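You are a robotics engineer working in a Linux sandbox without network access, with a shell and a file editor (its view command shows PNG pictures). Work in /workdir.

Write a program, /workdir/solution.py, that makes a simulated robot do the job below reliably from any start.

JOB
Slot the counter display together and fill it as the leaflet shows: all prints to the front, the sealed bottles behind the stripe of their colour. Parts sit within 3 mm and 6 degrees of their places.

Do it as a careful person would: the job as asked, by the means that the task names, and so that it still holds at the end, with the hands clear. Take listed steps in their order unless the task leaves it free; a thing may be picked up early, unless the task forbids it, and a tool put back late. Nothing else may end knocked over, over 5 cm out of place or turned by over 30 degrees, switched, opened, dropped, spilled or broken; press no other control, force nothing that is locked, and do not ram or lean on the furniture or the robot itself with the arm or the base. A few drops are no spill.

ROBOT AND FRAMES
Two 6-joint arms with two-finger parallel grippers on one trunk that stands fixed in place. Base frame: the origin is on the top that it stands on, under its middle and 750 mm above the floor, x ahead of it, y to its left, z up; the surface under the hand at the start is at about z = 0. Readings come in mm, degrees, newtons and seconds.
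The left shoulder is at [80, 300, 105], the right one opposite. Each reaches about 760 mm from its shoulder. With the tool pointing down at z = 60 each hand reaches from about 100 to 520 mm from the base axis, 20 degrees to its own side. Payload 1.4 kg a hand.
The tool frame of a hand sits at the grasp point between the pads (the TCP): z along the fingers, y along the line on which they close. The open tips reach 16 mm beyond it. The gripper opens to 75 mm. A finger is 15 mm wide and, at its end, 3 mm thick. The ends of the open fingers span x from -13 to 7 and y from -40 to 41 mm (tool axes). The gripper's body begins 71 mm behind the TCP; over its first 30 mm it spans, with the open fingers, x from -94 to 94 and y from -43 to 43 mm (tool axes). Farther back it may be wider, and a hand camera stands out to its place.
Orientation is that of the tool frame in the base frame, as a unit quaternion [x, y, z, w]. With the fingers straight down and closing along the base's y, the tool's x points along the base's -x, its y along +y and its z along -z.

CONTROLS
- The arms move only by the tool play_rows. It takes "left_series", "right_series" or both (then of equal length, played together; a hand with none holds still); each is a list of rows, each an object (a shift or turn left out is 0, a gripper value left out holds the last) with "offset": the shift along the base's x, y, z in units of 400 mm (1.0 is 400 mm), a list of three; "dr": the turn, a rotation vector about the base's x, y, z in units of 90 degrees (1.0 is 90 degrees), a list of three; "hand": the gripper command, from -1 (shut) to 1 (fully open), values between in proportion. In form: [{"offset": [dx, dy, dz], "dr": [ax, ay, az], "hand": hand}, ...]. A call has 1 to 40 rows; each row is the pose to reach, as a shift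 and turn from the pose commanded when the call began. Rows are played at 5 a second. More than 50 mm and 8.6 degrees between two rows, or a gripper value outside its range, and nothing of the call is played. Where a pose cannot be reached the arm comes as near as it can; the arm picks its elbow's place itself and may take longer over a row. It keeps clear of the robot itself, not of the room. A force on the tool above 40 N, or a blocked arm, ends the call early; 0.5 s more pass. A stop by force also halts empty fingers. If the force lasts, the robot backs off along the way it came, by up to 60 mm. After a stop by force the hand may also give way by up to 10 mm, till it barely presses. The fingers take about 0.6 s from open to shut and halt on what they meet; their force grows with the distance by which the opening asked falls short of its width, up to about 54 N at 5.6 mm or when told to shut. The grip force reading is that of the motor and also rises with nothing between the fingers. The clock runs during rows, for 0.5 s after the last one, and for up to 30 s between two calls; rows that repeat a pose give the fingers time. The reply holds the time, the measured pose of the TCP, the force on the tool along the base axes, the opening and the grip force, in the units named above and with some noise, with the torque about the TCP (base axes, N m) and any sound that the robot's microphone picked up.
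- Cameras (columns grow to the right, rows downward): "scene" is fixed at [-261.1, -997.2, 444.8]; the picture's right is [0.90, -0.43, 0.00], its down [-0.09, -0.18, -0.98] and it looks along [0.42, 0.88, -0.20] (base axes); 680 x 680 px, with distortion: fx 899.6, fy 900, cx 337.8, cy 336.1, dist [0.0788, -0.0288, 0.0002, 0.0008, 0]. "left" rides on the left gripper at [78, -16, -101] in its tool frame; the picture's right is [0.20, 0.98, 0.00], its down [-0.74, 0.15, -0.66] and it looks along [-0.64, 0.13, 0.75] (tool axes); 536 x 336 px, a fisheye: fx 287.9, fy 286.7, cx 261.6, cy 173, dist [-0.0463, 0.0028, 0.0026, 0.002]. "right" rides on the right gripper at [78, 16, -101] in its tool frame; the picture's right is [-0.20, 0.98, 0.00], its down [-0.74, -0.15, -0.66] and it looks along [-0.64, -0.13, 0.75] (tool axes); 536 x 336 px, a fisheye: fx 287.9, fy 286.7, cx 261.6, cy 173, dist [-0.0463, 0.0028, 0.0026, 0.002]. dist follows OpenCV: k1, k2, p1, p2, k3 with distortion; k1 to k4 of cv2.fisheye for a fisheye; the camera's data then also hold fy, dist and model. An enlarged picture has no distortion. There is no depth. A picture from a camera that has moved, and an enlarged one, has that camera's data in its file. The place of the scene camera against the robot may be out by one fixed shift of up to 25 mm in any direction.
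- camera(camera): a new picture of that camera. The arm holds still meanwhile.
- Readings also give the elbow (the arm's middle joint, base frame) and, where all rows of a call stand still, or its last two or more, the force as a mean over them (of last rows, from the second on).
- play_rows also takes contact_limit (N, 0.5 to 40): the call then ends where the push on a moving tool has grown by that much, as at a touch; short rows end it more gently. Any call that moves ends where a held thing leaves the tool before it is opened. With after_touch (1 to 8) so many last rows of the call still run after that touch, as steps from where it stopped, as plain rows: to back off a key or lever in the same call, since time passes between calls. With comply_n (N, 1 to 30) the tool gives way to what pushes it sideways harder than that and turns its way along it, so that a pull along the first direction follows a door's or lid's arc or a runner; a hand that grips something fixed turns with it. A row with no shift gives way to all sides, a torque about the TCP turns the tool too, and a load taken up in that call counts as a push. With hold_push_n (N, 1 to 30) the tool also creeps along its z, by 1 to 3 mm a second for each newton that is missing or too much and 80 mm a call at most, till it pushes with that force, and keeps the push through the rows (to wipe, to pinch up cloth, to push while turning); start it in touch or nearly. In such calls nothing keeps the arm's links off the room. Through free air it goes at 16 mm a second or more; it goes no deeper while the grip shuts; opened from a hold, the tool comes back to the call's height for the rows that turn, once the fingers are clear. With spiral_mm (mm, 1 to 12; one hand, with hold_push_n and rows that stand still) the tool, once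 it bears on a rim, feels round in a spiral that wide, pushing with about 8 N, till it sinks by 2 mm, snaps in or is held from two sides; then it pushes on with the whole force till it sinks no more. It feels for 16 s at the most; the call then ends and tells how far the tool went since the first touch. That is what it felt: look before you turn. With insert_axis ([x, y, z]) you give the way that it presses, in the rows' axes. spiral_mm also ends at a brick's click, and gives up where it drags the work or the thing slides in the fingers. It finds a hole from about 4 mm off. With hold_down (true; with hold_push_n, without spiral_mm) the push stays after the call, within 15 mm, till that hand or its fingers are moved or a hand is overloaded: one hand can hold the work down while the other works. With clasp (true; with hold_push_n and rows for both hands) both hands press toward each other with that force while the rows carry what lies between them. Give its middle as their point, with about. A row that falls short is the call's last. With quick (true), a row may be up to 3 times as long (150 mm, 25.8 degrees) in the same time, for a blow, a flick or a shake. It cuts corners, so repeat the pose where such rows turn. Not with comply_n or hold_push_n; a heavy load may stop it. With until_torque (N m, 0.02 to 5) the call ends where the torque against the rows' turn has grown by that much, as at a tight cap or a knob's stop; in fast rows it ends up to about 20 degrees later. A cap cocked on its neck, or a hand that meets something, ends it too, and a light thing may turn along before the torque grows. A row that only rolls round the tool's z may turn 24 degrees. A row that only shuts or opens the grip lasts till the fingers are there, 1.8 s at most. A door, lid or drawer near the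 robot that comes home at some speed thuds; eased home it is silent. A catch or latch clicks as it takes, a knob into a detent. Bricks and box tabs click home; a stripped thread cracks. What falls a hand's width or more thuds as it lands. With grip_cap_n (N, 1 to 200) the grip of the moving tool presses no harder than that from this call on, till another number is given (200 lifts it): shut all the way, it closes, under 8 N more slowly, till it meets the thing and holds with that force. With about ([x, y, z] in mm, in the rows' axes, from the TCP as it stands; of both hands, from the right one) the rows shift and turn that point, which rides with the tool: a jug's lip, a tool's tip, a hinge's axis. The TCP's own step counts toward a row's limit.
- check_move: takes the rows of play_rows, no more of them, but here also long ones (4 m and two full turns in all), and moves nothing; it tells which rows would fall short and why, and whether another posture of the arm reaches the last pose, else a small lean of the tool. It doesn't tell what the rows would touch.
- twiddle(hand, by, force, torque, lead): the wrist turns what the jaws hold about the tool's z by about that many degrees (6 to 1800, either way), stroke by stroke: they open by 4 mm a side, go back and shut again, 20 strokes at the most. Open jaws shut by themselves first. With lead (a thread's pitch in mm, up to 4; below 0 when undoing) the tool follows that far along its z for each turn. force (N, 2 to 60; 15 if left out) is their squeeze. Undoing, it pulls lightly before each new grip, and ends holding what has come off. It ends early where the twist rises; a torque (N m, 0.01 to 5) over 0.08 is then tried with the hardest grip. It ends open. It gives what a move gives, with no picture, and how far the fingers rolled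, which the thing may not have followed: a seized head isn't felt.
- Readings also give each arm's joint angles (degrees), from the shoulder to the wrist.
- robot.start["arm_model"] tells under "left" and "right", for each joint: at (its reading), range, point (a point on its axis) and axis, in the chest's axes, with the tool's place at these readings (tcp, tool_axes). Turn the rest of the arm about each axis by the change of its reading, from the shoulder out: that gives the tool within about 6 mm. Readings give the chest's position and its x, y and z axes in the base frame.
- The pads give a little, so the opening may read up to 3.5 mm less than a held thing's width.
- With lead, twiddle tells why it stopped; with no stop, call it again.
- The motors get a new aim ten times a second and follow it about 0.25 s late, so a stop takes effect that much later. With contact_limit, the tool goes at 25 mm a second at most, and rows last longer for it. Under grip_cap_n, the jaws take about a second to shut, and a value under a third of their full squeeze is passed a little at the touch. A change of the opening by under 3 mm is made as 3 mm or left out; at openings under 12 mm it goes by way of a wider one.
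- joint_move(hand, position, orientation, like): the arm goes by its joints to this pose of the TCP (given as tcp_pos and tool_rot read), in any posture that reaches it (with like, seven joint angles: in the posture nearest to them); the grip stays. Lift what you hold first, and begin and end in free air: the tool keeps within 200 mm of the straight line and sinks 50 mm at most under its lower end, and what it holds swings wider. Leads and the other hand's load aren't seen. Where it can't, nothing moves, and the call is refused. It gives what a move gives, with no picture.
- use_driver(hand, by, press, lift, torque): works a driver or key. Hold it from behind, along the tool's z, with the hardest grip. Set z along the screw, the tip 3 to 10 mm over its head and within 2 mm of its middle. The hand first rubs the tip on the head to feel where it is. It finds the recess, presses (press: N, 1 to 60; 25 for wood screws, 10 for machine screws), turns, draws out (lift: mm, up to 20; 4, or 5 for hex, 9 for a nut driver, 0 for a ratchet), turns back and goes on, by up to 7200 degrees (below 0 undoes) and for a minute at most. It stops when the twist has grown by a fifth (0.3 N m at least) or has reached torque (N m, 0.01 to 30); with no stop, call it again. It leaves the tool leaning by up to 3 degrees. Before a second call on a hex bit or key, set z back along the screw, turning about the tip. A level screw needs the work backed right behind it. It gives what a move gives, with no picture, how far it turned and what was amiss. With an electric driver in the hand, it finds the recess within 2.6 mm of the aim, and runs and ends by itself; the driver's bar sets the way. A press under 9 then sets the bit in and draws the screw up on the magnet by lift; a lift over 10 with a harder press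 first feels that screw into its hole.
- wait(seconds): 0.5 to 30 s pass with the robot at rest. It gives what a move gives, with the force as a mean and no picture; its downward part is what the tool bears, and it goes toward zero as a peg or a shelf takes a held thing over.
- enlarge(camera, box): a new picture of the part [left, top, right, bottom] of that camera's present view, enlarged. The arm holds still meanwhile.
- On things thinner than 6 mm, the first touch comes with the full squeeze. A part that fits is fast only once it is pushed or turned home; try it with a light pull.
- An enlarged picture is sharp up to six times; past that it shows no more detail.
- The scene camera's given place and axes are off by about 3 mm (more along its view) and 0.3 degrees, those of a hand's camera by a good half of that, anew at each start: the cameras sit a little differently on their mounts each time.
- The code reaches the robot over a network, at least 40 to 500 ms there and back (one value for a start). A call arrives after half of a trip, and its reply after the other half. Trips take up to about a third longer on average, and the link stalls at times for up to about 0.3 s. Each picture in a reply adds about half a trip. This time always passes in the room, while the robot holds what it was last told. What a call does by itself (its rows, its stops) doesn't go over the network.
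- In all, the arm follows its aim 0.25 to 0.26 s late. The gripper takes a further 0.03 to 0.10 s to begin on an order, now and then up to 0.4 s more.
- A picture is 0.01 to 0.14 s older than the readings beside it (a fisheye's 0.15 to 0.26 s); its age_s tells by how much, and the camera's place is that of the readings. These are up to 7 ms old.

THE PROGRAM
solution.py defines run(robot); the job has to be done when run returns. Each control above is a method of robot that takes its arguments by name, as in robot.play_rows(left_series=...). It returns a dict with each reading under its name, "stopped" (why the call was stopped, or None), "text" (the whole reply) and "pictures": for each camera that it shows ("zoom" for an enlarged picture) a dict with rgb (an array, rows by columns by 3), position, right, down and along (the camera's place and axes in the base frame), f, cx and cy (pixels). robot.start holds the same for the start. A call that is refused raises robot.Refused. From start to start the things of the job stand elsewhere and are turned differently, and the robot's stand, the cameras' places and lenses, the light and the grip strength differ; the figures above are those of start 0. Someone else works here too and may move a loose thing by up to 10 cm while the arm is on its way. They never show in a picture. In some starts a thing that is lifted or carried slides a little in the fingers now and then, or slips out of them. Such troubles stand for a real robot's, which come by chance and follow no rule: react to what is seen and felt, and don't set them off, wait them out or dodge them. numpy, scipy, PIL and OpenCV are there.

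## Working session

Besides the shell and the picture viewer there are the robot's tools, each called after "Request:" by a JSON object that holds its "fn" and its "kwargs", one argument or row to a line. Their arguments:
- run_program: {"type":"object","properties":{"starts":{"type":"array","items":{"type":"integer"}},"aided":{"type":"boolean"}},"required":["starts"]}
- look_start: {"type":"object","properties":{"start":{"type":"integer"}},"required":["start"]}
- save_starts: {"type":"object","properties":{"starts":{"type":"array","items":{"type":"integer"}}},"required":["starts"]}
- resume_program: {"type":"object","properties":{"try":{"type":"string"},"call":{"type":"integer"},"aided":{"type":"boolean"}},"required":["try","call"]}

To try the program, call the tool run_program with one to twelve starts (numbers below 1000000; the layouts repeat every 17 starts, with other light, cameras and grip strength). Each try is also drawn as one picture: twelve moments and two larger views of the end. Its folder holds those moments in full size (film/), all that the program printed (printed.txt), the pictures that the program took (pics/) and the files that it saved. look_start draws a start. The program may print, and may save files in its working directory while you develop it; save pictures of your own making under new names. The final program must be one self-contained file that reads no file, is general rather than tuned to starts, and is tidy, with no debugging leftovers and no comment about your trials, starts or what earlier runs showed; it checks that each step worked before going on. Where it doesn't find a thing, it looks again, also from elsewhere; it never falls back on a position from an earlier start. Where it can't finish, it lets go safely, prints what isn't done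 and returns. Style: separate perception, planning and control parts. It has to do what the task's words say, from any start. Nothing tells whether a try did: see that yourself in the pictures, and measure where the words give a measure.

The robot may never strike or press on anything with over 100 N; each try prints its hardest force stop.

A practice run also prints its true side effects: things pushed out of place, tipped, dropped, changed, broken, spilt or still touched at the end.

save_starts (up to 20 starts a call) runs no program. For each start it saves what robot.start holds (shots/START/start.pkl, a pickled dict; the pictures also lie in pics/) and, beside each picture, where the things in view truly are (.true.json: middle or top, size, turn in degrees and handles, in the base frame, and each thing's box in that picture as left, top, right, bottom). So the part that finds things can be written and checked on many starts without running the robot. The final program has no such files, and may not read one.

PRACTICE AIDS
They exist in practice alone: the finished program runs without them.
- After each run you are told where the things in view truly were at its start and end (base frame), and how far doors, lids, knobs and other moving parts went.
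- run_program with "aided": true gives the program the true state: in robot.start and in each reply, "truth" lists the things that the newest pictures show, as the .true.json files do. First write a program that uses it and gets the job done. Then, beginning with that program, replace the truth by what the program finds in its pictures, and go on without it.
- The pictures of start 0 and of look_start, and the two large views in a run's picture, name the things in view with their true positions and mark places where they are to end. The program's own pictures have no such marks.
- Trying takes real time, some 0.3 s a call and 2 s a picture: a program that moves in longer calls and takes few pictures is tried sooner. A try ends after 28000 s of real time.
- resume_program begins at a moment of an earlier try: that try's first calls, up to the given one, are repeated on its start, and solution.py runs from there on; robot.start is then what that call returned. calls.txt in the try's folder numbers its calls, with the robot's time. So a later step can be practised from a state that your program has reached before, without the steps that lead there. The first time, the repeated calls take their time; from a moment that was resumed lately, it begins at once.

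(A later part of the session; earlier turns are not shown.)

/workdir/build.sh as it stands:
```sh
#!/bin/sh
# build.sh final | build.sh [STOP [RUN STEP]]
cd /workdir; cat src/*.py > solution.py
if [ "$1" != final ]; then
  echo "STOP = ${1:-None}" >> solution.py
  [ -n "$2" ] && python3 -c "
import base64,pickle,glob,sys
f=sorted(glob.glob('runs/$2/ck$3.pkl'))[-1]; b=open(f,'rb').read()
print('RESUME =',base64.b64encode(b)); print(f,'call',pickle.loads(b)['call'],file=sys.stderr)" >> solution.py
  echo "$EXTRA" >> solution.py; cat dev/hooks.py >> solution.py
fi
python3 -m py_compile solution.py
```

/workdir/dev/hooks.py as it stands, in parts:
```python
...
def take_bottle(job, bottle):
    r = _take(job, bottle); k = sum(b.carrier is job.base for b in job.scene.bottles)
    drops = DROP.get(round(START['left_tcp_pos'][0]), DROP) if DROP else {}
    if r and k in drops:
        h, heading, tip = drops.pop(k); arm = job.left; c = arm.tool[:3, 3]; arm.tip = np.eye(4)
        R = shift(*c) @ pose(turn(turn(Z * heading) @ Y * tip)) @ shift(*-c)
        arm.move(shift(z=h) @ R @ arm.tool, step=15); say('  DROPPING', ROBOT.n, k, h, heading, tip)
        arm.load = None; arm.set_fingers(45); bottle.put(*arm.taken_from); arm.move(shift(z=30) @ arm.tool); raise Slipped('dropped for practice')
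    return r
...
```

```bash
cd /workdir && python3 - <<'E'
s=open('dev/hooks.py').read()
s=s.replace("drops = DROP.get(round(START['left_tcp_pos'][0]), DROP) if DROP else {}",
"drops = next((v for p, v in DROP.items() if isinstance(p, tuple) and np.abs(np.subtract(p, START['left_tcp_pos'][:3] + START['right_tcp_pos'][:3])).max() < .55), DROP)")
open('dev/hooks.py','w').write(s)
import pickle
L=pickle.load(open('runs/026_start35/log.pkl','rb')); print(type(L[0][3]['left_tcp_pos']))
E
cat > /tmp/extra.txt <<'E'
DROP={(386.5,221.2,124.4,305.6,-295.7,124.5):{0:(50,0,30)},
(396.5,295.7,125.8,304.7,-295.6,124.9):{2:(50,90,-30)},
(397.2,295.3,124.6,305.7,-296.0,124.2):{5:(50,0,-30)},
(397.3,295.3,124.1,304.6,-295.8,125.5):{4:(50,90,30)},
(159.0,538.9,118.3,396.6,-295.4,119.7):{3:(90,45,25)},
(398.5,294.6,113.7,305.6,-296.1,124.7):{1:(120,135,15)}}
E
EXTRA="$(cat /tmp/extra.txt)" ./build.sh
```

```text
<class 'list'>
```

Request:
{"fn": "run_program", "kwargs": {
  "starts": [46,47,48,49,50,51,52,53,54,56,57,59],
  "aided": true
}}

```text
start 46: the program ran to its end; ended at 1104 s after 564 calls; force stops 0; side effects: none; picture: runs/028_start46/film.png
truly, at the start (base frame, mm): price ticket middle [234.0, 40.0, 24.0], turned -90.0 degrees; short divider middle [266.0, 40.0, 33.0], turned -90.0 degrees; short divider middle [300.0, 40.0, 33.0], turned -90.0 degrees; long divider middle [335.0, 40.0, 33.0], turned -90.0 degrees; striped front board middle [369.0, 40.0, 34.0], turned -90.0 degrees; sloped side board middle [403.0, 40.0, 51.0], turned -90.0 degrees; sloped side board middle [437.0, 40.0, 51.0], turned -90.0 degrees; tall sign board middle [474.0, 40.0, 101.0], turned -90.0 degrees; sealed lemon spray middle [415.0, 487.0, 64.0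], turned 6.0 degrees; sealed mint spray middle [284.0, 474.0, 64.0], turned 56.0 degrees; sealed rose spray middle [356.0, 415.0, 64.0], turned 106.0 degrees; sealed lemon spray middle [290.0, 408.0, 64.0], turned 156.0 degrees; sealed mint spray middle [422.0, 421.0, 64.0], turned -154.0 degrees; sealed rose spray middle [349.0, 481.0, 64.0], turned -104.0 degrees; dust cap middle [395.0, -248.0, 112.0], turned 40.0 degrees; black spray button middle [395.0, -248.0, 113.0], slid to -0.0 (shut 0.0, open 6.0)
truly, at the end (base frame, mm): price ticket middle [222.0, 239.0, 28.0], turned -90.0 degrees; short divider middle [293.0, 217.0, 37.0], turned 0.0 degrees; short divider middle [293.0, 263.0, 37.0], turned 0.0 degrees; long divider middle [293.0, 240.0, 37.0], turned -90.0 degrees; striped front board middle [247.0, 240.0, 38.0], turned -90.0 degrees; sloped side board middle [294.0, 308.0, 55.0], turned 0.0 degrees; sloped side board middle [293.0, 172.0, 55.0], turned 0.0 degrees; tall sign board middle [339.0, 240.0, 105.0], turned -90.0 degrees; sealed lemon spray middle [272.0, 286.0, 80.0], turned -1.0 degrees; sealed mint spray middle [272.0, 240.0, 80.0], turned 0.0 degrees; sealed rose spray middle [272.0, 195.0, 80.0], turned 0.0 degrees; sealed lemon spray middle [314.0, 285.0, 80.0], turned 179.0 degrees; sealed mint spray middle [315.0, 240.0, 80.0], turned 179.0 degrees; sealed rose spray middle [316.0, 194.0, 80.0], turned -180.0 degrees; dust cap middle [395.0, -248.0, 112.0], turned 40.0 degrees; black spray button middle [395.0, -248.0, 113.0], slid to -0.0 (shut 0.0, open 6.0)
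truly, parts that move: black spray button slides from 0 (shut) to 6 (open) mm: -0 at the start, -0 to -0 on the way, -0 at the end
The display is put together and filled.

start 47: the program ran to its end; ended at 891 s after 551 calls; force stops 0; side effects: none; picture: runs/028_start47/film.png
truly, at the start (base frame, mm): price ticket middle [234.0, 40.0, 24.0], turned -90.0 degrees; short divider middle [266.0, 40.0, 33.0], turned -90.0 degrees; short divider middle [300.0, 40.0, 33.0], turned -90.0 degrees; long divider middle [335.0, 40.0, 33.0], turned -90.0 degrees; striped front board middle [369.0, 40.0, 34.0], turned -90.0 degrees; sloped side board middle [403.0, 40.0, 51.0], turned -90.0 degrees; sloped side board middle [437.0, 40.0, 51.0], turned -90.0 degrees; tall sign board middle [474.0, 40.0, 101.0], turned -90.0 degrees; sealed lemon spray middle [388.0, 476.0, 64.0], turned -3.0 degrees; sealed mint spray middle [256.0, 483.0, 64.0], turned 47.0 degrees; sealed rose spray middle [318.0, 414.0, 64.0], turned 97.0 degrees; sealed lemon spray middle [252.0, 417.0, 64.0], turned 147.0 degrees; sealed mint spray middle [431.0, 331.0, 60.0], turned 128.0 degrees; sealed rose spray middle [322.0, 480.0, 64.0], turned -113.0 degrees; dust cap middle [395.0, -248.0, 112.0], turned 40.0 degrees; black spray button middle [395.0, -248.0, 113.0], slid to -0.0 (shut 0.0, open 6.0)
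truly, at the end (base frame, mm): price ticket middle [223.0, 241.0, 28.0], turned -90.0 degrees; short divider middle [293.0, 217.0, 37.0], turned 0.0 degrees; short divider middle [293.0, 262.0, 37.0], turned 0.0 degrees; long divider middle [293.0, 240.0, 37.0], turned -90.0 degrees; striped front board middle [248.0, 240.0, 38.0], turned -90.0 degrees; sloped side board middle [293.0, 308.0, 55.0], turned 0.0 degrees; sloped side board middle [294.0, 172.0, 55.0], turned 0.0 degrees; tall sign board middle [340.0, 240.0, 105.0], turned -90.0 degrees; sealed lemon spray middle [271.0, 285.0, 80.0], turned -1.0 degrees; sealed mint spray middle [272.0, 241.0, 80.0], turned 0.0 degrees; sealed rose spray middle [271.0, 196.0, 80.0], turned 0.0 degrees; sealed lemon spray middle [315.0, 284.0, 80.0], turned 179.0 degrees; sealed mint spray middle [316.0, 240.0, 80.0], turned 180.0 degrees; sealed rose spray middle [316.0, 195.0, 80.0], turned -180.0 degrees; dust cap middle [395.0, -248.0, 112.0], turned 40.0 degrees; black spray button middle [395.0, -248.0, 113.0], slid to -0.0 (shut 0.0, open 6.0)
truly, parts that move: black spray button slides from 0 (shut) to 6 (open) mm: -0 at the start, -0 to -0 on the way, -0 at the end
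The display is put together and filled.

start 48: the program ran to its end; ended at 942 s after 549 calls; force stops 0; side effects: none; picture: runs/028_start48/film.png
truly, at the start (base frame, mm): price ticket middle [234.0, 40.0, 24.0], turned -90.0 degrees; short divider middle [266.0, 40.0, 33.0], turned -90.0 degrees; short divider middle [300.0, 40.0, 33.0], turned -90.0 degrees; long divider middle [335.0, 40.0, 33.0], turned -90.0 degrees; striped front board middle [369.0, 40.0, 34.0], turned -90.0 degrees; sloped side board middle [403.0, 40.0, 51.0], turned -90.0 degrees; sloped side board middle [437.0, 40.0, 51.0], turned -90.0 degrees; tall sign board middle [474.0, 40.0, 101.0], turned -90.0 degrees; sealed lemon spray middle [431.0, 462.0, 64.0], turned -9.0 degrees; sealed mint spray middle [301.0, 484.0, 64.0], turned 41.0 degrees; sealed rose spray middle [355.0, 408.0, 64.0], turned 91.0 degrees; sealed lemon spray middle [290.0, 419.0, 64.0], turned 141.0 degrees; sealed mint spray middle [416.0, 339.0, 60.0], turned -77.0 degrees; sealed rose spray middle [366.0, 473.0, 64.0], turned -119.0 degrees; dust cap middle [395.0, -248.0, 112.0], turned 40.0 degrees; black spray button middle [395.0, -248.0, 113.0], slid to -0.0 (shut 0.0, open 6.0)
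truly, at the end (base frame, mm): price ticket middle [223.0, 240.0, 28.0], turned -90.0 degrees; short divider middle [293.0, 218.0, 37.0], turned 0.0 degrees; short divider middle [293.0, 262.0, 37.0], turned 0.0 degrees; long divider middle [293.0, 240.0, 37.0], turned -90.0 degrees; striped front board middle [248.0, 240.0, 38.0], turned -90.0 degrees; sloped side board middle [293.0, 309.0, 55.0], turned 0.0 degrees; sloped side board middle [293.0, 172.0, 55.0], turned 0.0 degrees; tall sign board middle [340.0, 240.0, 105.0], turned -90.0 degrees; sealed lemon spray middle [270.0, 285.0, 80.0], turned 0.0 degrees; sealed mint spray middle [271.0, 239.0, 80.0], turned 0.0 degrees; sealed rose spray middle [272.0, 195.0, 80.0], turned 0.0 degrees; sealed lemon spray middle [316.0, 286.0, 80.0], turned 180.0 degrees; sealed mint spray middle [316.0, 241.0, 80.0], turned -1.0 degrees; sealed rose spray middle [315.0, 196.0, 80.0], turned -180.0 degrees; dust cap middle [395.0, -248.0, 112.0], turned 40.0 degrees; black spray button middle [395.0, -248.0, 113.0], slid to -0.0 (shut 0.0, open 6.0)
truly, parts that move: black spray button slides from 0 (shut) to 6 (open) mm: -0 at the start, -0 to -0 on the way, -0 at the end
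The display is put together and filled.

start 49: the program ran to its end; ended at 926 s after 548 calls; force stops 0; side effects: none; picture: runs/028_start49/film.png
truly, at the start (base frame, mm): price ticket middle [234.0, 40.0, 24.0], turned -90.0 degrees; short divider middle [266.0, 40.0, 33.0], turned -90.0 degrees; short divider middle [300.0, 40.0, 33.0], turned -90.0 degrees; long divider middle [335.0, 40.0, 33.0], turned -90.0 degrees; striped front board middle [369.0, 40.0, 34.0], turned -90.0 degrees; sloped side board middle [403.0, 40.0, 51.0], turned -90.0 degrees; sloped side board middle [437.0, 40.0, 51.0], turned -90.0 degrees; tall sign board middle [474.0, 40.0, 101.0], turned -90.0 degrees; sealed lemon spray middle [431.0, 494.0, 64.0], turned 4.0 degrees; sealed mint spray middle [300.0, 485.0, 64.0], turned 54.0 degrees; sealed rose spray middle [370.0, 424.0, 64.0], turned 104.0 degrees; sealed lemon spray middle [453.0, 335.0, 60.0], turned -35.0 degrees; sealed mint spray middle [436.0, 428.0, 64.0], turned -156.0 degrees; sealed rose spray middle [366.0, 489.0, 64.0], turned -106.0 degrees; dust cap middle [395.0, -248.0, 112.0], turned 40.0 degrees; black spray button middle [395.0, -248.0, 113.0], slid to -0.0 (shut 0.0, open 6.0)
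truly, at the end (base frame, mm): price ticket middle [223.0, 240.0, 28.0], turned -90.0 degrees; short divider middle [293.0, 217.0, 37.0], turned 0.0 degrees; short divider middle [293.0, 262.0, 37.0], turned 0.0 degrees; long divider middle [293.0, 240.0, 37.0], turned -90.0 degrees; striped front board middle [248.0, 240.0, 38.0], turned -90.0 degrees; sloped side board middle [293.0, 308.0, 55.0], turned 0.0 degrees; sloped side board middle [293.0, 172.0, 55.0], turned 0.0 degrees; tall sign board middle [338.0, 240.0, 105.0], turned -90.0 degrees; sealed lemon spray middle [271.0, 284.0, 80.0], turned -1.0 degrees; sealed mint spray middle [271.0, 239.0, 80.0], turned -1.0 degrees; sealed rose spray middle [271.0, 194.0, 80.0], turned 0.0 degrees; sealed lemon spray middle [316.0, 284.0, 80.0], turned -1.0 degrees; sealed mint spray middle [316.0, 239.0, 80.0], turned 180.0 degrees; sealed rose spray middle [316.0, 194.0, 80.0], turned 180.0 degrees; dust cap middle [395.0, -248.0, 112.0], turned 40.0 degrees; black spray button middle [395.0, -248.0, 113.0], slid to -0.0 (shut 0.0, open 6.0)
truly, parts that move: black spray button slides from 0 (shut) to 6 (open) mm: -0 at the start, -0 to -0 on the way, -0 at the end; white spray button slides from 0 (shut) to 6 (open) mm: -0 at the start, -0 to -0 on the way, -0 at the end
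The display is put together and filled.

start 50: the program ran to its end; ended at 943 s after 577 calls; force stops 0; side effects: none; picture: runs/028_start50/film.png
truly, at the start (base frame, mm): price ticket middle [234.0, 40.0, 24.0], turned -90.0 degrees; short divider middle [266.0, 40.0, 33.0], turned -90.0 degrees; short divider middle [300.0, 40.0, 33.0], turned -90.0 degrees; long divider middle [335.0, 40.0, 33.0], turned -90.0 degrees; striped front board middle [369.0, 40.0, 34.0], turned -90.0 degrees; sloped side board middle [403.0, 40.0, 51.0], turned -90.0 degrees; sloped side board middle [437.0, 40.0, 51.0], turned -90.0 degrees; tall sign board middle [474.0, 40.0, 101.0], turned -90.0 degrees; sealed lemon spray middle [384.0, 482.0, 64.0], turned 0.0 degrees; sealed mint spray middle [252.0, 482.0, 64.0], turned 50.0 degrees; sealed rose spray middle [318.0, 416.0, 64.0], turned 100.0 degrees; sealed lemon spray middle [430.0, 334.0, 60.0], turned 18.0 degrees; sealed mint spray middle [463.0, 453.0, 60.0], turned 174.0 degrees; sealed rose spray middle [318.0, 482.0, 64.0], turned -110.0 degrees; dust cap middle [395.0, -248.0, 112.0], turned 40.0 degrees; black spray button middle [395.0, -248.0, 113.0], slid to -0.0 (shut 0.0, open 6.0)
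truly, at the end (base frame, mm): price ticket middle [223.0, 240.0, 28.0], turned -90.0 degrees; short divider middle [293.0, 218.0, 37.0], turned 0.0 degrees; short divider middle [293.0, 263.0, 37.0], turned -1.0 degrees; long divider middle [294.0, 241.0, 37.0], turned -90.0 degrees; striped front board middle [248.0, 240.0, 38.0], turned -90.0 degrees; sloped side board middle [293.0, 309.0, 55.0], turned 0.0 degrees; sloped side board middle [294.0, 172.0, 55.0], turned 0.0 degrees; tall sign board middle [339.0, 240.0, 105.0], turned -90.0 degrees; sealed lemon spray middle [271.0, 285.0, 80.0], turned -1.0 degrees; sealed mint spray middle [315.0, 238.0, 80.0], turned -1.0 degrees; sealed rose spray middle [271.0, 195.0, 80.0], turned -180.0 degrees; sealed lemon spray middle [316.0, 284.0, 80.0], turned -2.0 degrees; sealed mint spray middle [273.0, 241.0, 80.0], turned 180.0 degrees; sealed rose spray middle [316.0, 196.0, 80.0], turned -179.0 degrees; dust cap middle [395.0, -248.0, 112.0], turned 40.0 degrees; black spray button middle [395.0, -248.0, 113.0], slid to -0.0 (shut 0.0, open 6.0)
truly, parts that move: black spray button slides from 0 (shut) to 6 (open) mm: -0 at the start, -0 to -0 on the way, -0 at the end; white spray button slides from 0 (shut) to 6 (open) mm: -0 at the start, -0 to -0 on the way, -0 at the end
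The display is put together and filled.

start 51: the program ran to its end; ended at 774 s after 501 calls; force stops 0; side effects: none; picture: runs/028_start51/film.png
truly, at the start (base frame, mm): price ticket middle [234.0, 40.0, 24.0], turned -90.0 degrees; short divider middle [266.0, 40.0, 33.0], turned -90.0 degrees; short divider middle [300.0, 40.0, 33.0], turned -90.0 degrees; long divider middle [335.0, 40.0, 33.0], turned -90.0 degrees; striped front board middle [369.0, 40.0, 34.0], turned -90.0 degrees; sloped side board middle [403.0, 40.0, 51.0], turned -90.0 degrees; sloped side board middle [437.0, 40.0, 51.0], turned -90.0 degrees; tall sign board middle [474.0, 40.0, 101.0], turned -90.0 degrees; sealed lemon spray middle [402.0, 499.0, 64.0], turned 8.0 degrees; sealed mint spray middle [271.0, 480.0, 64.0], turned 58.0 degrees; sealed rose spray middle [346.0, 425.0, 64.0], turned 108.0 degrees; sealed lemon spray middle [281.0, 415.0, 64.0], turned 158.0 degrees; sealed mint spray middle [411.0, 434.0, 64.0], turned -152.0 degrees; sealed rose spray middle [337.0, 490.0, 64.0], turned -102.0 degrees; dust cap middle [395.0, -248.0, 112.0], turned 40.0 degrees; black spray button middle [395.0, -248.0, 113.0], slid to -0.0 (shut 0.0, open 6.0)
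truly, at the end (base frame, mm): price ticket middle [223.0, 240.0, 28.0], turned -90.0 degrees; short divider middle [293.0, 217.0, 37.0], turned 0.0 degrees; short divider middle [293.0, 262.0, 37.0], turned 0.0 degrees; long divider middle [293.0, 240.0, 37.0], turned -90.0 degrees; striped front board middle [247.0, 240.0, 38.0], turned -90.0 degrees; sloped side board middle [293.0, 308.0, 55.0], turned 0.0 degrees; sloped side board middle [293.0, 172.0, 55.0], turned 0.0 degrees; tall sign board middle [337.0, 240.0, 105.0], turned -90.0 degrees; sealed lemon spray middle [272.0, 284.0, 80.0], turned -1.0 degrees; sealed mint spray middle [271.0, 239.0, 80.0], turned 0.0 degrees; sealed rose spray middle [315.0, 195.0, 80.0], turned 0.0 degrees; sealed lemon spray middle [316.0, 285.0, 80.0], turned 179.0 degrees; sealed mint spray middle [315.0, 239.0, 80.0], turned -180.0 degrees; sealed rose spray middle [272.0, 195.0, 80.0], turned -180.0 degrees; dust cap middle [395.0, -248.0, 112.0], turned 40.0 degrees; black spray button middle [395.0, -248.0, 113.0], slid to -0.0 (shut 0.0, open 6.0)
truly, parts that move: black spray button slides from 0 (shut) to 6 (open) mm: -0 at the start, -0 to -0 on the way, -0 at the end; white spray button slides from 0 (shut) to 6 (open) mm: -0 at the start, -0 to -0 on the way, -0 at the end
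The display is put together and filled.

start 52: the program ran to its end; ended at 1054 s after 589 calls; force stops 0; side effects: none; picture: runs/028_start52/film.png
truly, at the start (base frame, mm): price ticket middle [234.0, 40.0, 24.0], turned -90.0 degrees; short divider middle [266.0, 40.0, 33.0], turned -90.0 degrees; short divider middle [300.0, 40.0, 33.0], turned -90.0 degrees; long divider middle [335.0, 40.0, 33.0], turned -90.0 degrees; striped front board middle [369.0, 40.0, 34.0], turned -90.0 degrees; sloped side board middle [403.0, 40.0, 51.0], turned -90.0 degrees; sloped side board middle [437.0, 40.0, 51.0], turned -90.0 degrees; tall sign board middle [474.0, 40.0, 101.0], turned -90.0 degrees; sealed lemon spray middle [413.0, 478.0, 64.0], turned -5.0 degrees; sealed mint spray middle [282.0, 489.0, 64.0], turned 45.0 degrees; sealed rose spray middle [396.0, 405.0, 64.0], turned 89.0 degrees; sealed lemon spray middle [322.0, 411.0, 64.0], turned -25.0 degrees; sealed mint spray middle [411.0, 326.0, 60.0], turned 114.0 degrees; sealed rose spray middle [348.0, 483.0, 64.0], turned -115.0 degrees; dust cap middle [395.0, -248.0, 112.0], turned 40.0 degrees; black spray button middle [395.0, -248.0, 113.0], slid to -0.0 (shut 0.0, open 6.0)
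truly, at the end (base frame, mm): price ticket middle [231.0, 40.0, 24.0], turned -90.0 degrees; short divider middle [293.0, 217.0, 37.0], turned 0.0 degrees; short divider middle [293.0, 262.0, 37.0], turned 0.0 degrees; long divider middle [293.0, 239.0, 37.0], turned -90.0 degrees; striped front board middle [248.0, 240.0, 38.0], turned -90.0 degrees; sloped side board middle [293.0, 308.0, 55.0], turned 0.0 degrees; sloped side board middle [293.0, 172.0, 55.0], turned 0.0 degrees; tall sign board middle [467.0, 40.0, 101.0], turned -90.0 degrees; sealed lemon spray middle [314.0, 285.0, 80.0], turned -1.0 degrees; sealed mint spray middle [314.0, 240.0, 80.0], turned 0.0 degrees; sealed rose spray middle [318.0, 194.0, 80.0], turned 1.0 degrees; sealed lemon spray middle [303.0, 377.0, 33.0], turned -23.0 degrees; sealed mint spray middle [271.0, 241.0, 80.0], turned 180.0 degrees; sealed rose spray middle [344.0, 445.0, 23.0], turned 22.0 degrees; dust cap middle [395.0, -248.0, 112.0], turned 40.0 degrees; dust cap middle [472.0, -277.0, 112.0], turned -70.0 degrees
truly, parts that move: black spray button slides from 0 (shut) to 6 (open) mm: -0 at the start, -0 to -0 on the way, -0 at the end; white spray button slides from 0 (shut) to 6 (open) mm: -0 at the start, -0 to -0 on the way, -0 at the end
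Could not put in bottle 5 of 6: no bottle is found that can be taken.
Not done: put in bottle 5 of 6; put in bottle 6 of 6; fit the sign; fit the price ticket; stand the price ticket upright

start 53: the program ran to its end; ended at 1023 s after 547 calls; force stops 0; side effects: none; picture: runs/028_start53/film.png
truly, at the start (base frame, mm): price ticket middle [234.0, 90.0, 24.0], turned -90.0 degrees; short divider middle [266.0, 90.0, 33.0], turned -90.0 degrees; short divider middle [300.0, 90.0, 33.0], turned -90.0 degrees; long divider middle [335.0, 90.0, 33.0], turned -90.0 degrees; striped front board middle [369.0, 90.0, 34.0], turned -90.0 degrees; sloped side board middle [403.0, 90.0, 51.0], turned -90.0 degrees; sloped side board middle [437.0, 90.0, 51.0], turned -90.0 degrees; tall sign board middle [474.0, 90.0, 101.0], turned -90.0 degrees; sealed lemon spray middle [355.0, 531.0, 64.0], turned 8.0 degrees; sealed mint spray middle [225.0, 512.0, 64.0], turned 58.0 degrees; sealed rose spray middle [300.0, 457.0, 64.0], turned 108.0 degrees; sealed lemon spray middle [234.0, 447.0, 64.0], turned 158.0 degrees; sealed mint spray middle [459.0, 425.0, 60.0], turned 144.0 degrees; sealed rose spray middle [290.0, 522.0, 64.0], turned -102.0 degrees; dust cap middle [395.0, -198.0, 112.0], turned 40.0 degrees; black spray button middle [395.0, -198.0, 113.0], slid to -0.0 (shut 0.0, open 6.0)
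truly, at the end (base frame, mm): price ticket middle [223.0, 290.0, 28.0], turned -90.0 degrees; short divider middle [292.0, 268.0, 37.0], turned -1.0 degrees; short divider middle [292.0, 312.0, 37.0], turned 0.0 degrees; long divider middle [293.0, 290.0, 37.0], turned -90.0 degrees; striped front board middle [247.0, 290.0, 38.0], turned -90.0 degrees; sloped side board middle [293.0, 358.0, 55.0], turned 0.0 degrees; sloped side board middle [293.0, 222.0, 55.0], turned 0.0 degrees; tall sign board middle [337.0, 290.0, 105.0], turned -90.0 degrees; sealed lemon spray middle [271.0, 335.0, 80.0], turned -1.0 degrees; sealed mint spray middle [315.0, 289.0, 80.0], turned -1.0 degrees; sealed rose spray middle [270.0, 245.0, 80.0], turned 1.0 degrees; sealed lemon spray middle [316.0, 335.0, 80.0], turned 179.0 degrees; sealed mint spray middle [272.0, 290.0, 80.0], turned 179.0 degrees; sealed rose spray middle [315.0, 245.0, 80.0], turned -180.0 degrees; dust cap middle [395.0, -198.0, 112.0], turned 40.0 degrees; black spray button middle [395.0, -198.0, 113.0], slid to -0.0 (shut 0.0, open 6.0)
truly, parts that move: black spray button slides from 0 (shut) to 6 (open) mm: -0 at the start, -0 to -0 on the way, -0 at the end
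The display is put together and filled.

start 54: the program ran to its end; ended at 894 s after 565 calls; force stops 0; side effects: none; picture: runs/028_start54/film.png
truly, at the start (base frame, mm): price ticket middle [234.0, 40.0, 24.0], turned -90.0 degrees; short divider middle [266.0, 40.0, 33.0], turned -90.0 degrees; short divider middle [300.0, 40.0, 33.0], turned -90.0 degrees; long divider middle [335.0, 40.0, 33.0], turned -90.0 degrees; striped front board middle [369.0, 40.0, 34.0], turned -90.0 degrees; sloped side board middle [403.0, 40.0, 51.0], turned -90.0 degrees; sloped side board middle [437.0, 40.0, 51.0], turned -90.0 degrees; tall sign board middle [474.0, 40.0, 101.0], turned -90.0 degrees; sealed lemon spray middle [367.0, 481.0, 64.0], turned -2.0 degrees; sealed mint spray middle [235.0, 486.0, 64.0], turned 48.0 degrees; sealed rose spray middle [299.0, 418.0, 64.0], turned 98.0 degrees; sealed lemon spray middle [422.0, 325.0, 60.0], turned 22.0 degrees; sealed mint spray middle [365.0, 415.0, 64.0], turned -162.0 degrees; sealed rose spray middle [301.0, 484.0, 64.0], turned -112.0 degrees; dust cap middle [395.0, -248.0, 112.0], turned 40.0 degrees; black spray button middle [395.0, -248.0, 113.0], slid to -0.0 (shut 0.0, open 6.0)
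truly, at the end (base frame, mm): price ticket middle [223.0, 239.0, 28.0], turned -90.0 degrees; short divider middle [293.0, 217.0, 37.0], turned 0.0 degrees; short divider middle [293.0, 263.0, 37.0], turned 0.0 degrees; long divider middle [293.0, 240.0, 37.0], turned -90.0 degrees; striped front board middle [248.0, 240.0, 38.0], turned -90.0 degrees; sloped side board middle [294.0, 308.0, 55.0], turned 0.0 degrees; sloped side board middle [293.0, 172.0, 55.0], turned 0.0 degrees; tall sign board middle [339.0, 240.0, 105.0], turned -90.0 degrees; sealed lemon spray middle [272.0, 285.0, 80.0], turned -1.0 degrees; sealed mint spray middle [271.0, 240.0, 80.0], turned -1.0 degrees; sealed rose spray middle [272.0, 195.0, 80.0], turned 1.0 degrees; sealed lemon spray middle [316.0, 285.0, 80.0], turned -1.0 degrees; sealed mint spray middle [315.0, 239.0, 80.0], turned -180.0 degrees; sealed rose spray middle [316.0, 195.0, 80.0], turned -180.0 degrees; dust cap middle [395.0, -248.0, 112.0], turned 40.0 degrees; black spray button middle [395.0, -248.0, 113.0], slid to -0.0 (shut 0.0, open 6.0)
truly, parts that move: black spray button slides from 0 (shut) to 6 (open) mm: -0 at the start, -0 to -0 on the way, -0 at the end
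The display is put together and filled.

start 56: the program ran to its end; ended at 955 s after 572 calls; force stops 0; side effects: none; picture: runs/028_start56/film.png
truly, at the start (base frame, mm): price ticket middle [234.0, 40.0, 24.0], turned -90.0 degrees; short divider middle [266.0, 40.0, 33.0], turned -90.0 degrees; short divider middle [300.0, 40.0, 33.0], turned -90.0 degrees; long divider middle [335.0, 40.0, 33.0], turned -90.0 degrees; striped front board middle [369.0, 40.0, 34.0], turned -90.0 degrees; sloped side board middle [403.0, 40.0, 51.0], turned -90.0 degrees; sloped side board middle [437.0, 40.0, 51.0], turned -90.0 degrees; tall sign board middle [474.0, 40.0, 101.0], turned -90.0 degrees; sealed lemon spray middle [409.0, 480.0, 64.0], turned 3.0 degrees; sealed mint spray middle [277.0, 473.0, 64.0], turned 53.0 degrees; sealed rose spray middle [448.0, 326.0, 60.0], turned -154.0 degrees; sealed lemon spray middle [281.0, 407.0, 64.0], turned 153.0 degrees; sealed mint spray middle [413.0, 414.0, 64.0], turned -157.0 degrees; sealed rose spray middle [343.0, 477.0, 64.0], turned -107.0 degrees; dust cap middle [395.0, -248.0, 112.0], turned 40.0 degrees; black spray button middle [395.0, -248.0, 113.0], slid to -0.0 (shut 0.0, open 6.0)
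truly, at the end (base frame, mm): price ticket middle [236.0, 53.0, 24.0], turned -77.0 degrees; short divider middle [293.0, 218.0, 37.0], turned 0.0 degrees; short divider middle [293.0, 263.0, 37.0], turned 0.0 degrees; long divider middle [293.0, 241.0, 37.0], turned -90.0 degrees; striped front board middle [248.0, 240.0, 38.0], turned -90.0 degrees; sloped side board middle [293.0, 308.0, 55.0], turned 0.0 degrees; sloped side board middle [294.0, 172.0, 55.0], turned 0.0 degrees; tall sign board middle [476.0, 18.0, 105.0], turned -90.0 degrees; sealed lemon spray middle [416.0, 477.0, 24.0], turned -89.0 degrees; sealed mint spray middle [272.0, 240.0, 80.0], turned 0.0 degrees; sealed rose spray middle [271.0, 196.0, 80.0], turned -180.0 degrees; sealed lemon spray middle [317.0, 286.0, 80.0], turned 179.0 degrees; sealed mint spray middle [314.0, 240.0, 80.0], turned 179.0 degrees; sealed rose spray middle [317.0, 194.0, 80.0], turned -179.0 degrees; pink spray button middle [552.0, -245.0, 106.0], slid to -0.0 (shut 0.0, open 6.0); sprayer middle [472.0, -277.0, 56.0], turned -70.0 degrees
truly, parts that move: black spray button slides from 0 (shut) to 6 (open) mm: -0 at the start, -0 to -0 on the way, -0 at the end; white spray button slides from 0 (shut) to 6 (open) mm: -0 at the start, -0 to -0 on the way, -0 at the end; pink spray button slides from 0 (shut) to 6 (open) mm: -0 at the start, -0 to -0 on the way, -0 at the end
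Could not put in bottle 6 of 6: no bottle is found that can be taken.
Not done: put in bottle 6 of 6; fit the sign; fit the price ticket; stand the price ticket upright

start 57: the program ran to its end; ended at 829 s after 522 calls; force stops 0; side effects: none; picture: runs/028_start57/film.png
truly, at the start (base frame, mm): price ticket middle [234.0, 40.0, 24.0], turned -90.0 degrees; short divider middle [266.0, 40.0, 33.0], turned -90.0 degrees; short divider middle [300.0, 40.0, 33.0], turned -90.0 degrees; long divider middle [335.0, 40.0, 33.0], turned -90.0 degrees; striped front board middle [369.0, 40.0, 34.0], turned -90.0 degrees; sloped side board middle [403.0, 40.0, 51.0], turned -90.0 degrees; sloped side board middle [437.0, 40.0, 51.0], turned -90.0 degrees; tall sign board middle [474.0, 40.0, 101.0], turned -90.0 degrees; sealed lemon spray middle [406.0, 504.0, 64.0], turned 18.0 degrees; sealed mint spray middle [280.0, 464.0, 64.0], turned 68.0 degrees; sealed rose spray middle [363.0, 421.0, 64.0], turned 118.0 degrees; sealed lemon spray middle [300.0, 401.0, 64.0], turned 168.0 degrees; sealed mint spray middle [426.0, 441.0, 64.0], turned -142.0 degrees; sealed rose spray middle [343.0, 484.0, 64.0], turned -92.0 degrees; dust cap middle [395.0, -248.0, 112.0], turned 40.0 degrees; black spray button middle [395.0, -248.0, 113.0], slid to -0.0 (shut 0.0, open 6.0)
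truly, at the end (base frame, mm): price ticket middle [221.0, 241.0, 28.0], turned -90.0 degrees; short divider middle [293.0, 217.0, 37.0], turned 0.0 degrees; short divider middle [293.0, 263.0, 37.0], turned 0.0 degrees; long divider middle [293.0, 240.0, 37.0], turned -90.0 degrees; striped front board middle [248.0, 240.0, 38.0], turned -90.0 degrees; sloped side board middle [293.0, 308.0, 55.0], turned 0.0 degrees; sloped side board middle [293.0, 172.0, 55.0], turned 0.0 degrees; tall sign board middle [339.0, 240.0, 105.0], turned -90.0 degrees; sealed lemon spray middle [271.0, 285.0, 80.0], turned -1.0 degrees; sealed mint spray middle [271.0, 241.0, 80.0], turned 0.0 degrees; sealed rose spray middle [272.0, 196.0, 80.0], turned 0.0 degrees; sealed lemon spray middle [316.0, 284.0, 80.0], turned 179.0 degrees; sealed mint spray middle [315.0, 240.0, 80.0], turned -180.0 degrees; sealed rose spray middle [316.0, 195.0, 80.0], turned -180.0 degrees; dust cap middle [395.0, -248.0, 112.0], turned 40.0 degrees; sprayer middle [395.0, -248.0, 56.0], turned 40.0 degrees
truly, parts that move: black spray button slides from 0 (shut) to 6 (open) mm: -0 at the start, -0 to -0 on the way, -0 at the end; pink spray button slides from 0 (shut) to 6 (open) mm: -0 at the start, -0 to -0 on the way, -0 at the end
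The display is put together and filled.

start 59: the program ran to its end; ended at 1014 s after 565 calls; force stops 0; side effects: none; picture: runs/028_start59/film.png
truly, at the start (base frame, mm): price ticket middle [234.0, 40.0, 24.0], turned -90.0 degrees; short divider middle [266.0, 40.0, 33.0], turned -90.0 degrees; short divider middle [300.0, 40.0, 33.0], turned -90.0 degrees; long divider middle [335.0, 40.0, 33.0], turned -90.0 degrees; striped front board middle [369.0, 40.0, 34.0], turned -90.0 degrees; sloped side board middle [403.0, 40.0, 51.0], turned -90.0 degrees; sloped side board middle [437.0, 40.0, 51.0], turned -90.0 degrees; tall sign board middle [474.0, 40.0, 101.0], turned -90.0 degrees; sealed lemon spray middle [372.0, 463.0, 64.0], turned 0.0 degrees; sealed mint spray middle [240.0, 462.0, 64.0], turned 50.0 degrees; sealed rose spray middle [306.0, 397.0, 64.0], turned 100.0 degrees; sealed lemon spray middle [240.0, 396.0, 64.0], turned 150.0 degrees; sealed mint spray middle [461.0, 337.0, 60.0], turned 129.0 degrees; sealed rose spray middle [306.0, 463.0, 64.0], turned -110.0 degrees; dust cap middle [395.0, -248.0, 112.0], turned 40.0 degrees; black spray button middle [395.0, -248.0, 113.0], slid to -0.0 (shut 0.0, open 6.0)
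truly, at the end (base frame, mm): price ticket middle [234.0, 40.0, 24.0], turned -90.0 degrees; short divider middle [293.0, 218.0, 37.0], turned 0.0 degrees; short divider middle [293.0, 263.0, 37.0], turned 0.0 degrees; long divider middle [293.0, 240.0, 37.0], turned -90.0 degrees; striped front board middle [248.0, 240.0, 38.0], turned -90.0 degrees; sloped side board middle [294.0, 308.0, 55.0], turned 0.0 degrees; sloped side board middle [294.0, 172.0, 55.0], turned 0.0 degrees; tall sign board middle [473.0, 37.0, 101.0], turned -90.0 degrees; sealed lemon spray middle [272.0, 285.0, 80.0], turned 0.0 degrees; sealed mint spray middle [315.0, 239.0, 80.0], turned -1.0 degrees; sealed rose spray middle [316.0, 195.0, 80.0], turned 0.0 degrees; sealed lemon spray middle [316.0, 285.0, 80.0], turned 179.0 degrees; sealed mint spray middle [424.0, 361.0, 22.0], turned -122.0 degrees; sealed rose spray middle [271.0, 196.0, 80.0], turned -180.0 degrees; dust cap middle [395.0, -248.0, 112.0], turned 40.0 degrees; dust cap middle [472.0, -277.0, 112.0], turned -70.0 degrees
truly, parts that move: black spray button slides from 0 (shut) to 6 (open) mm: -0 at the start, -0 to -0 on the way, -0 at the end; white spray button slides from 0 (shut) to 6 (open) mm: -0 at the start, -0 to -0 on the way, -0 at the end
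Could not put in bottle 6 of 6: no bottle is found that can be taken.
Not done: put in bottle 6 of 6; fit the sign; fit the price ticket; stand the price ticket upright
```

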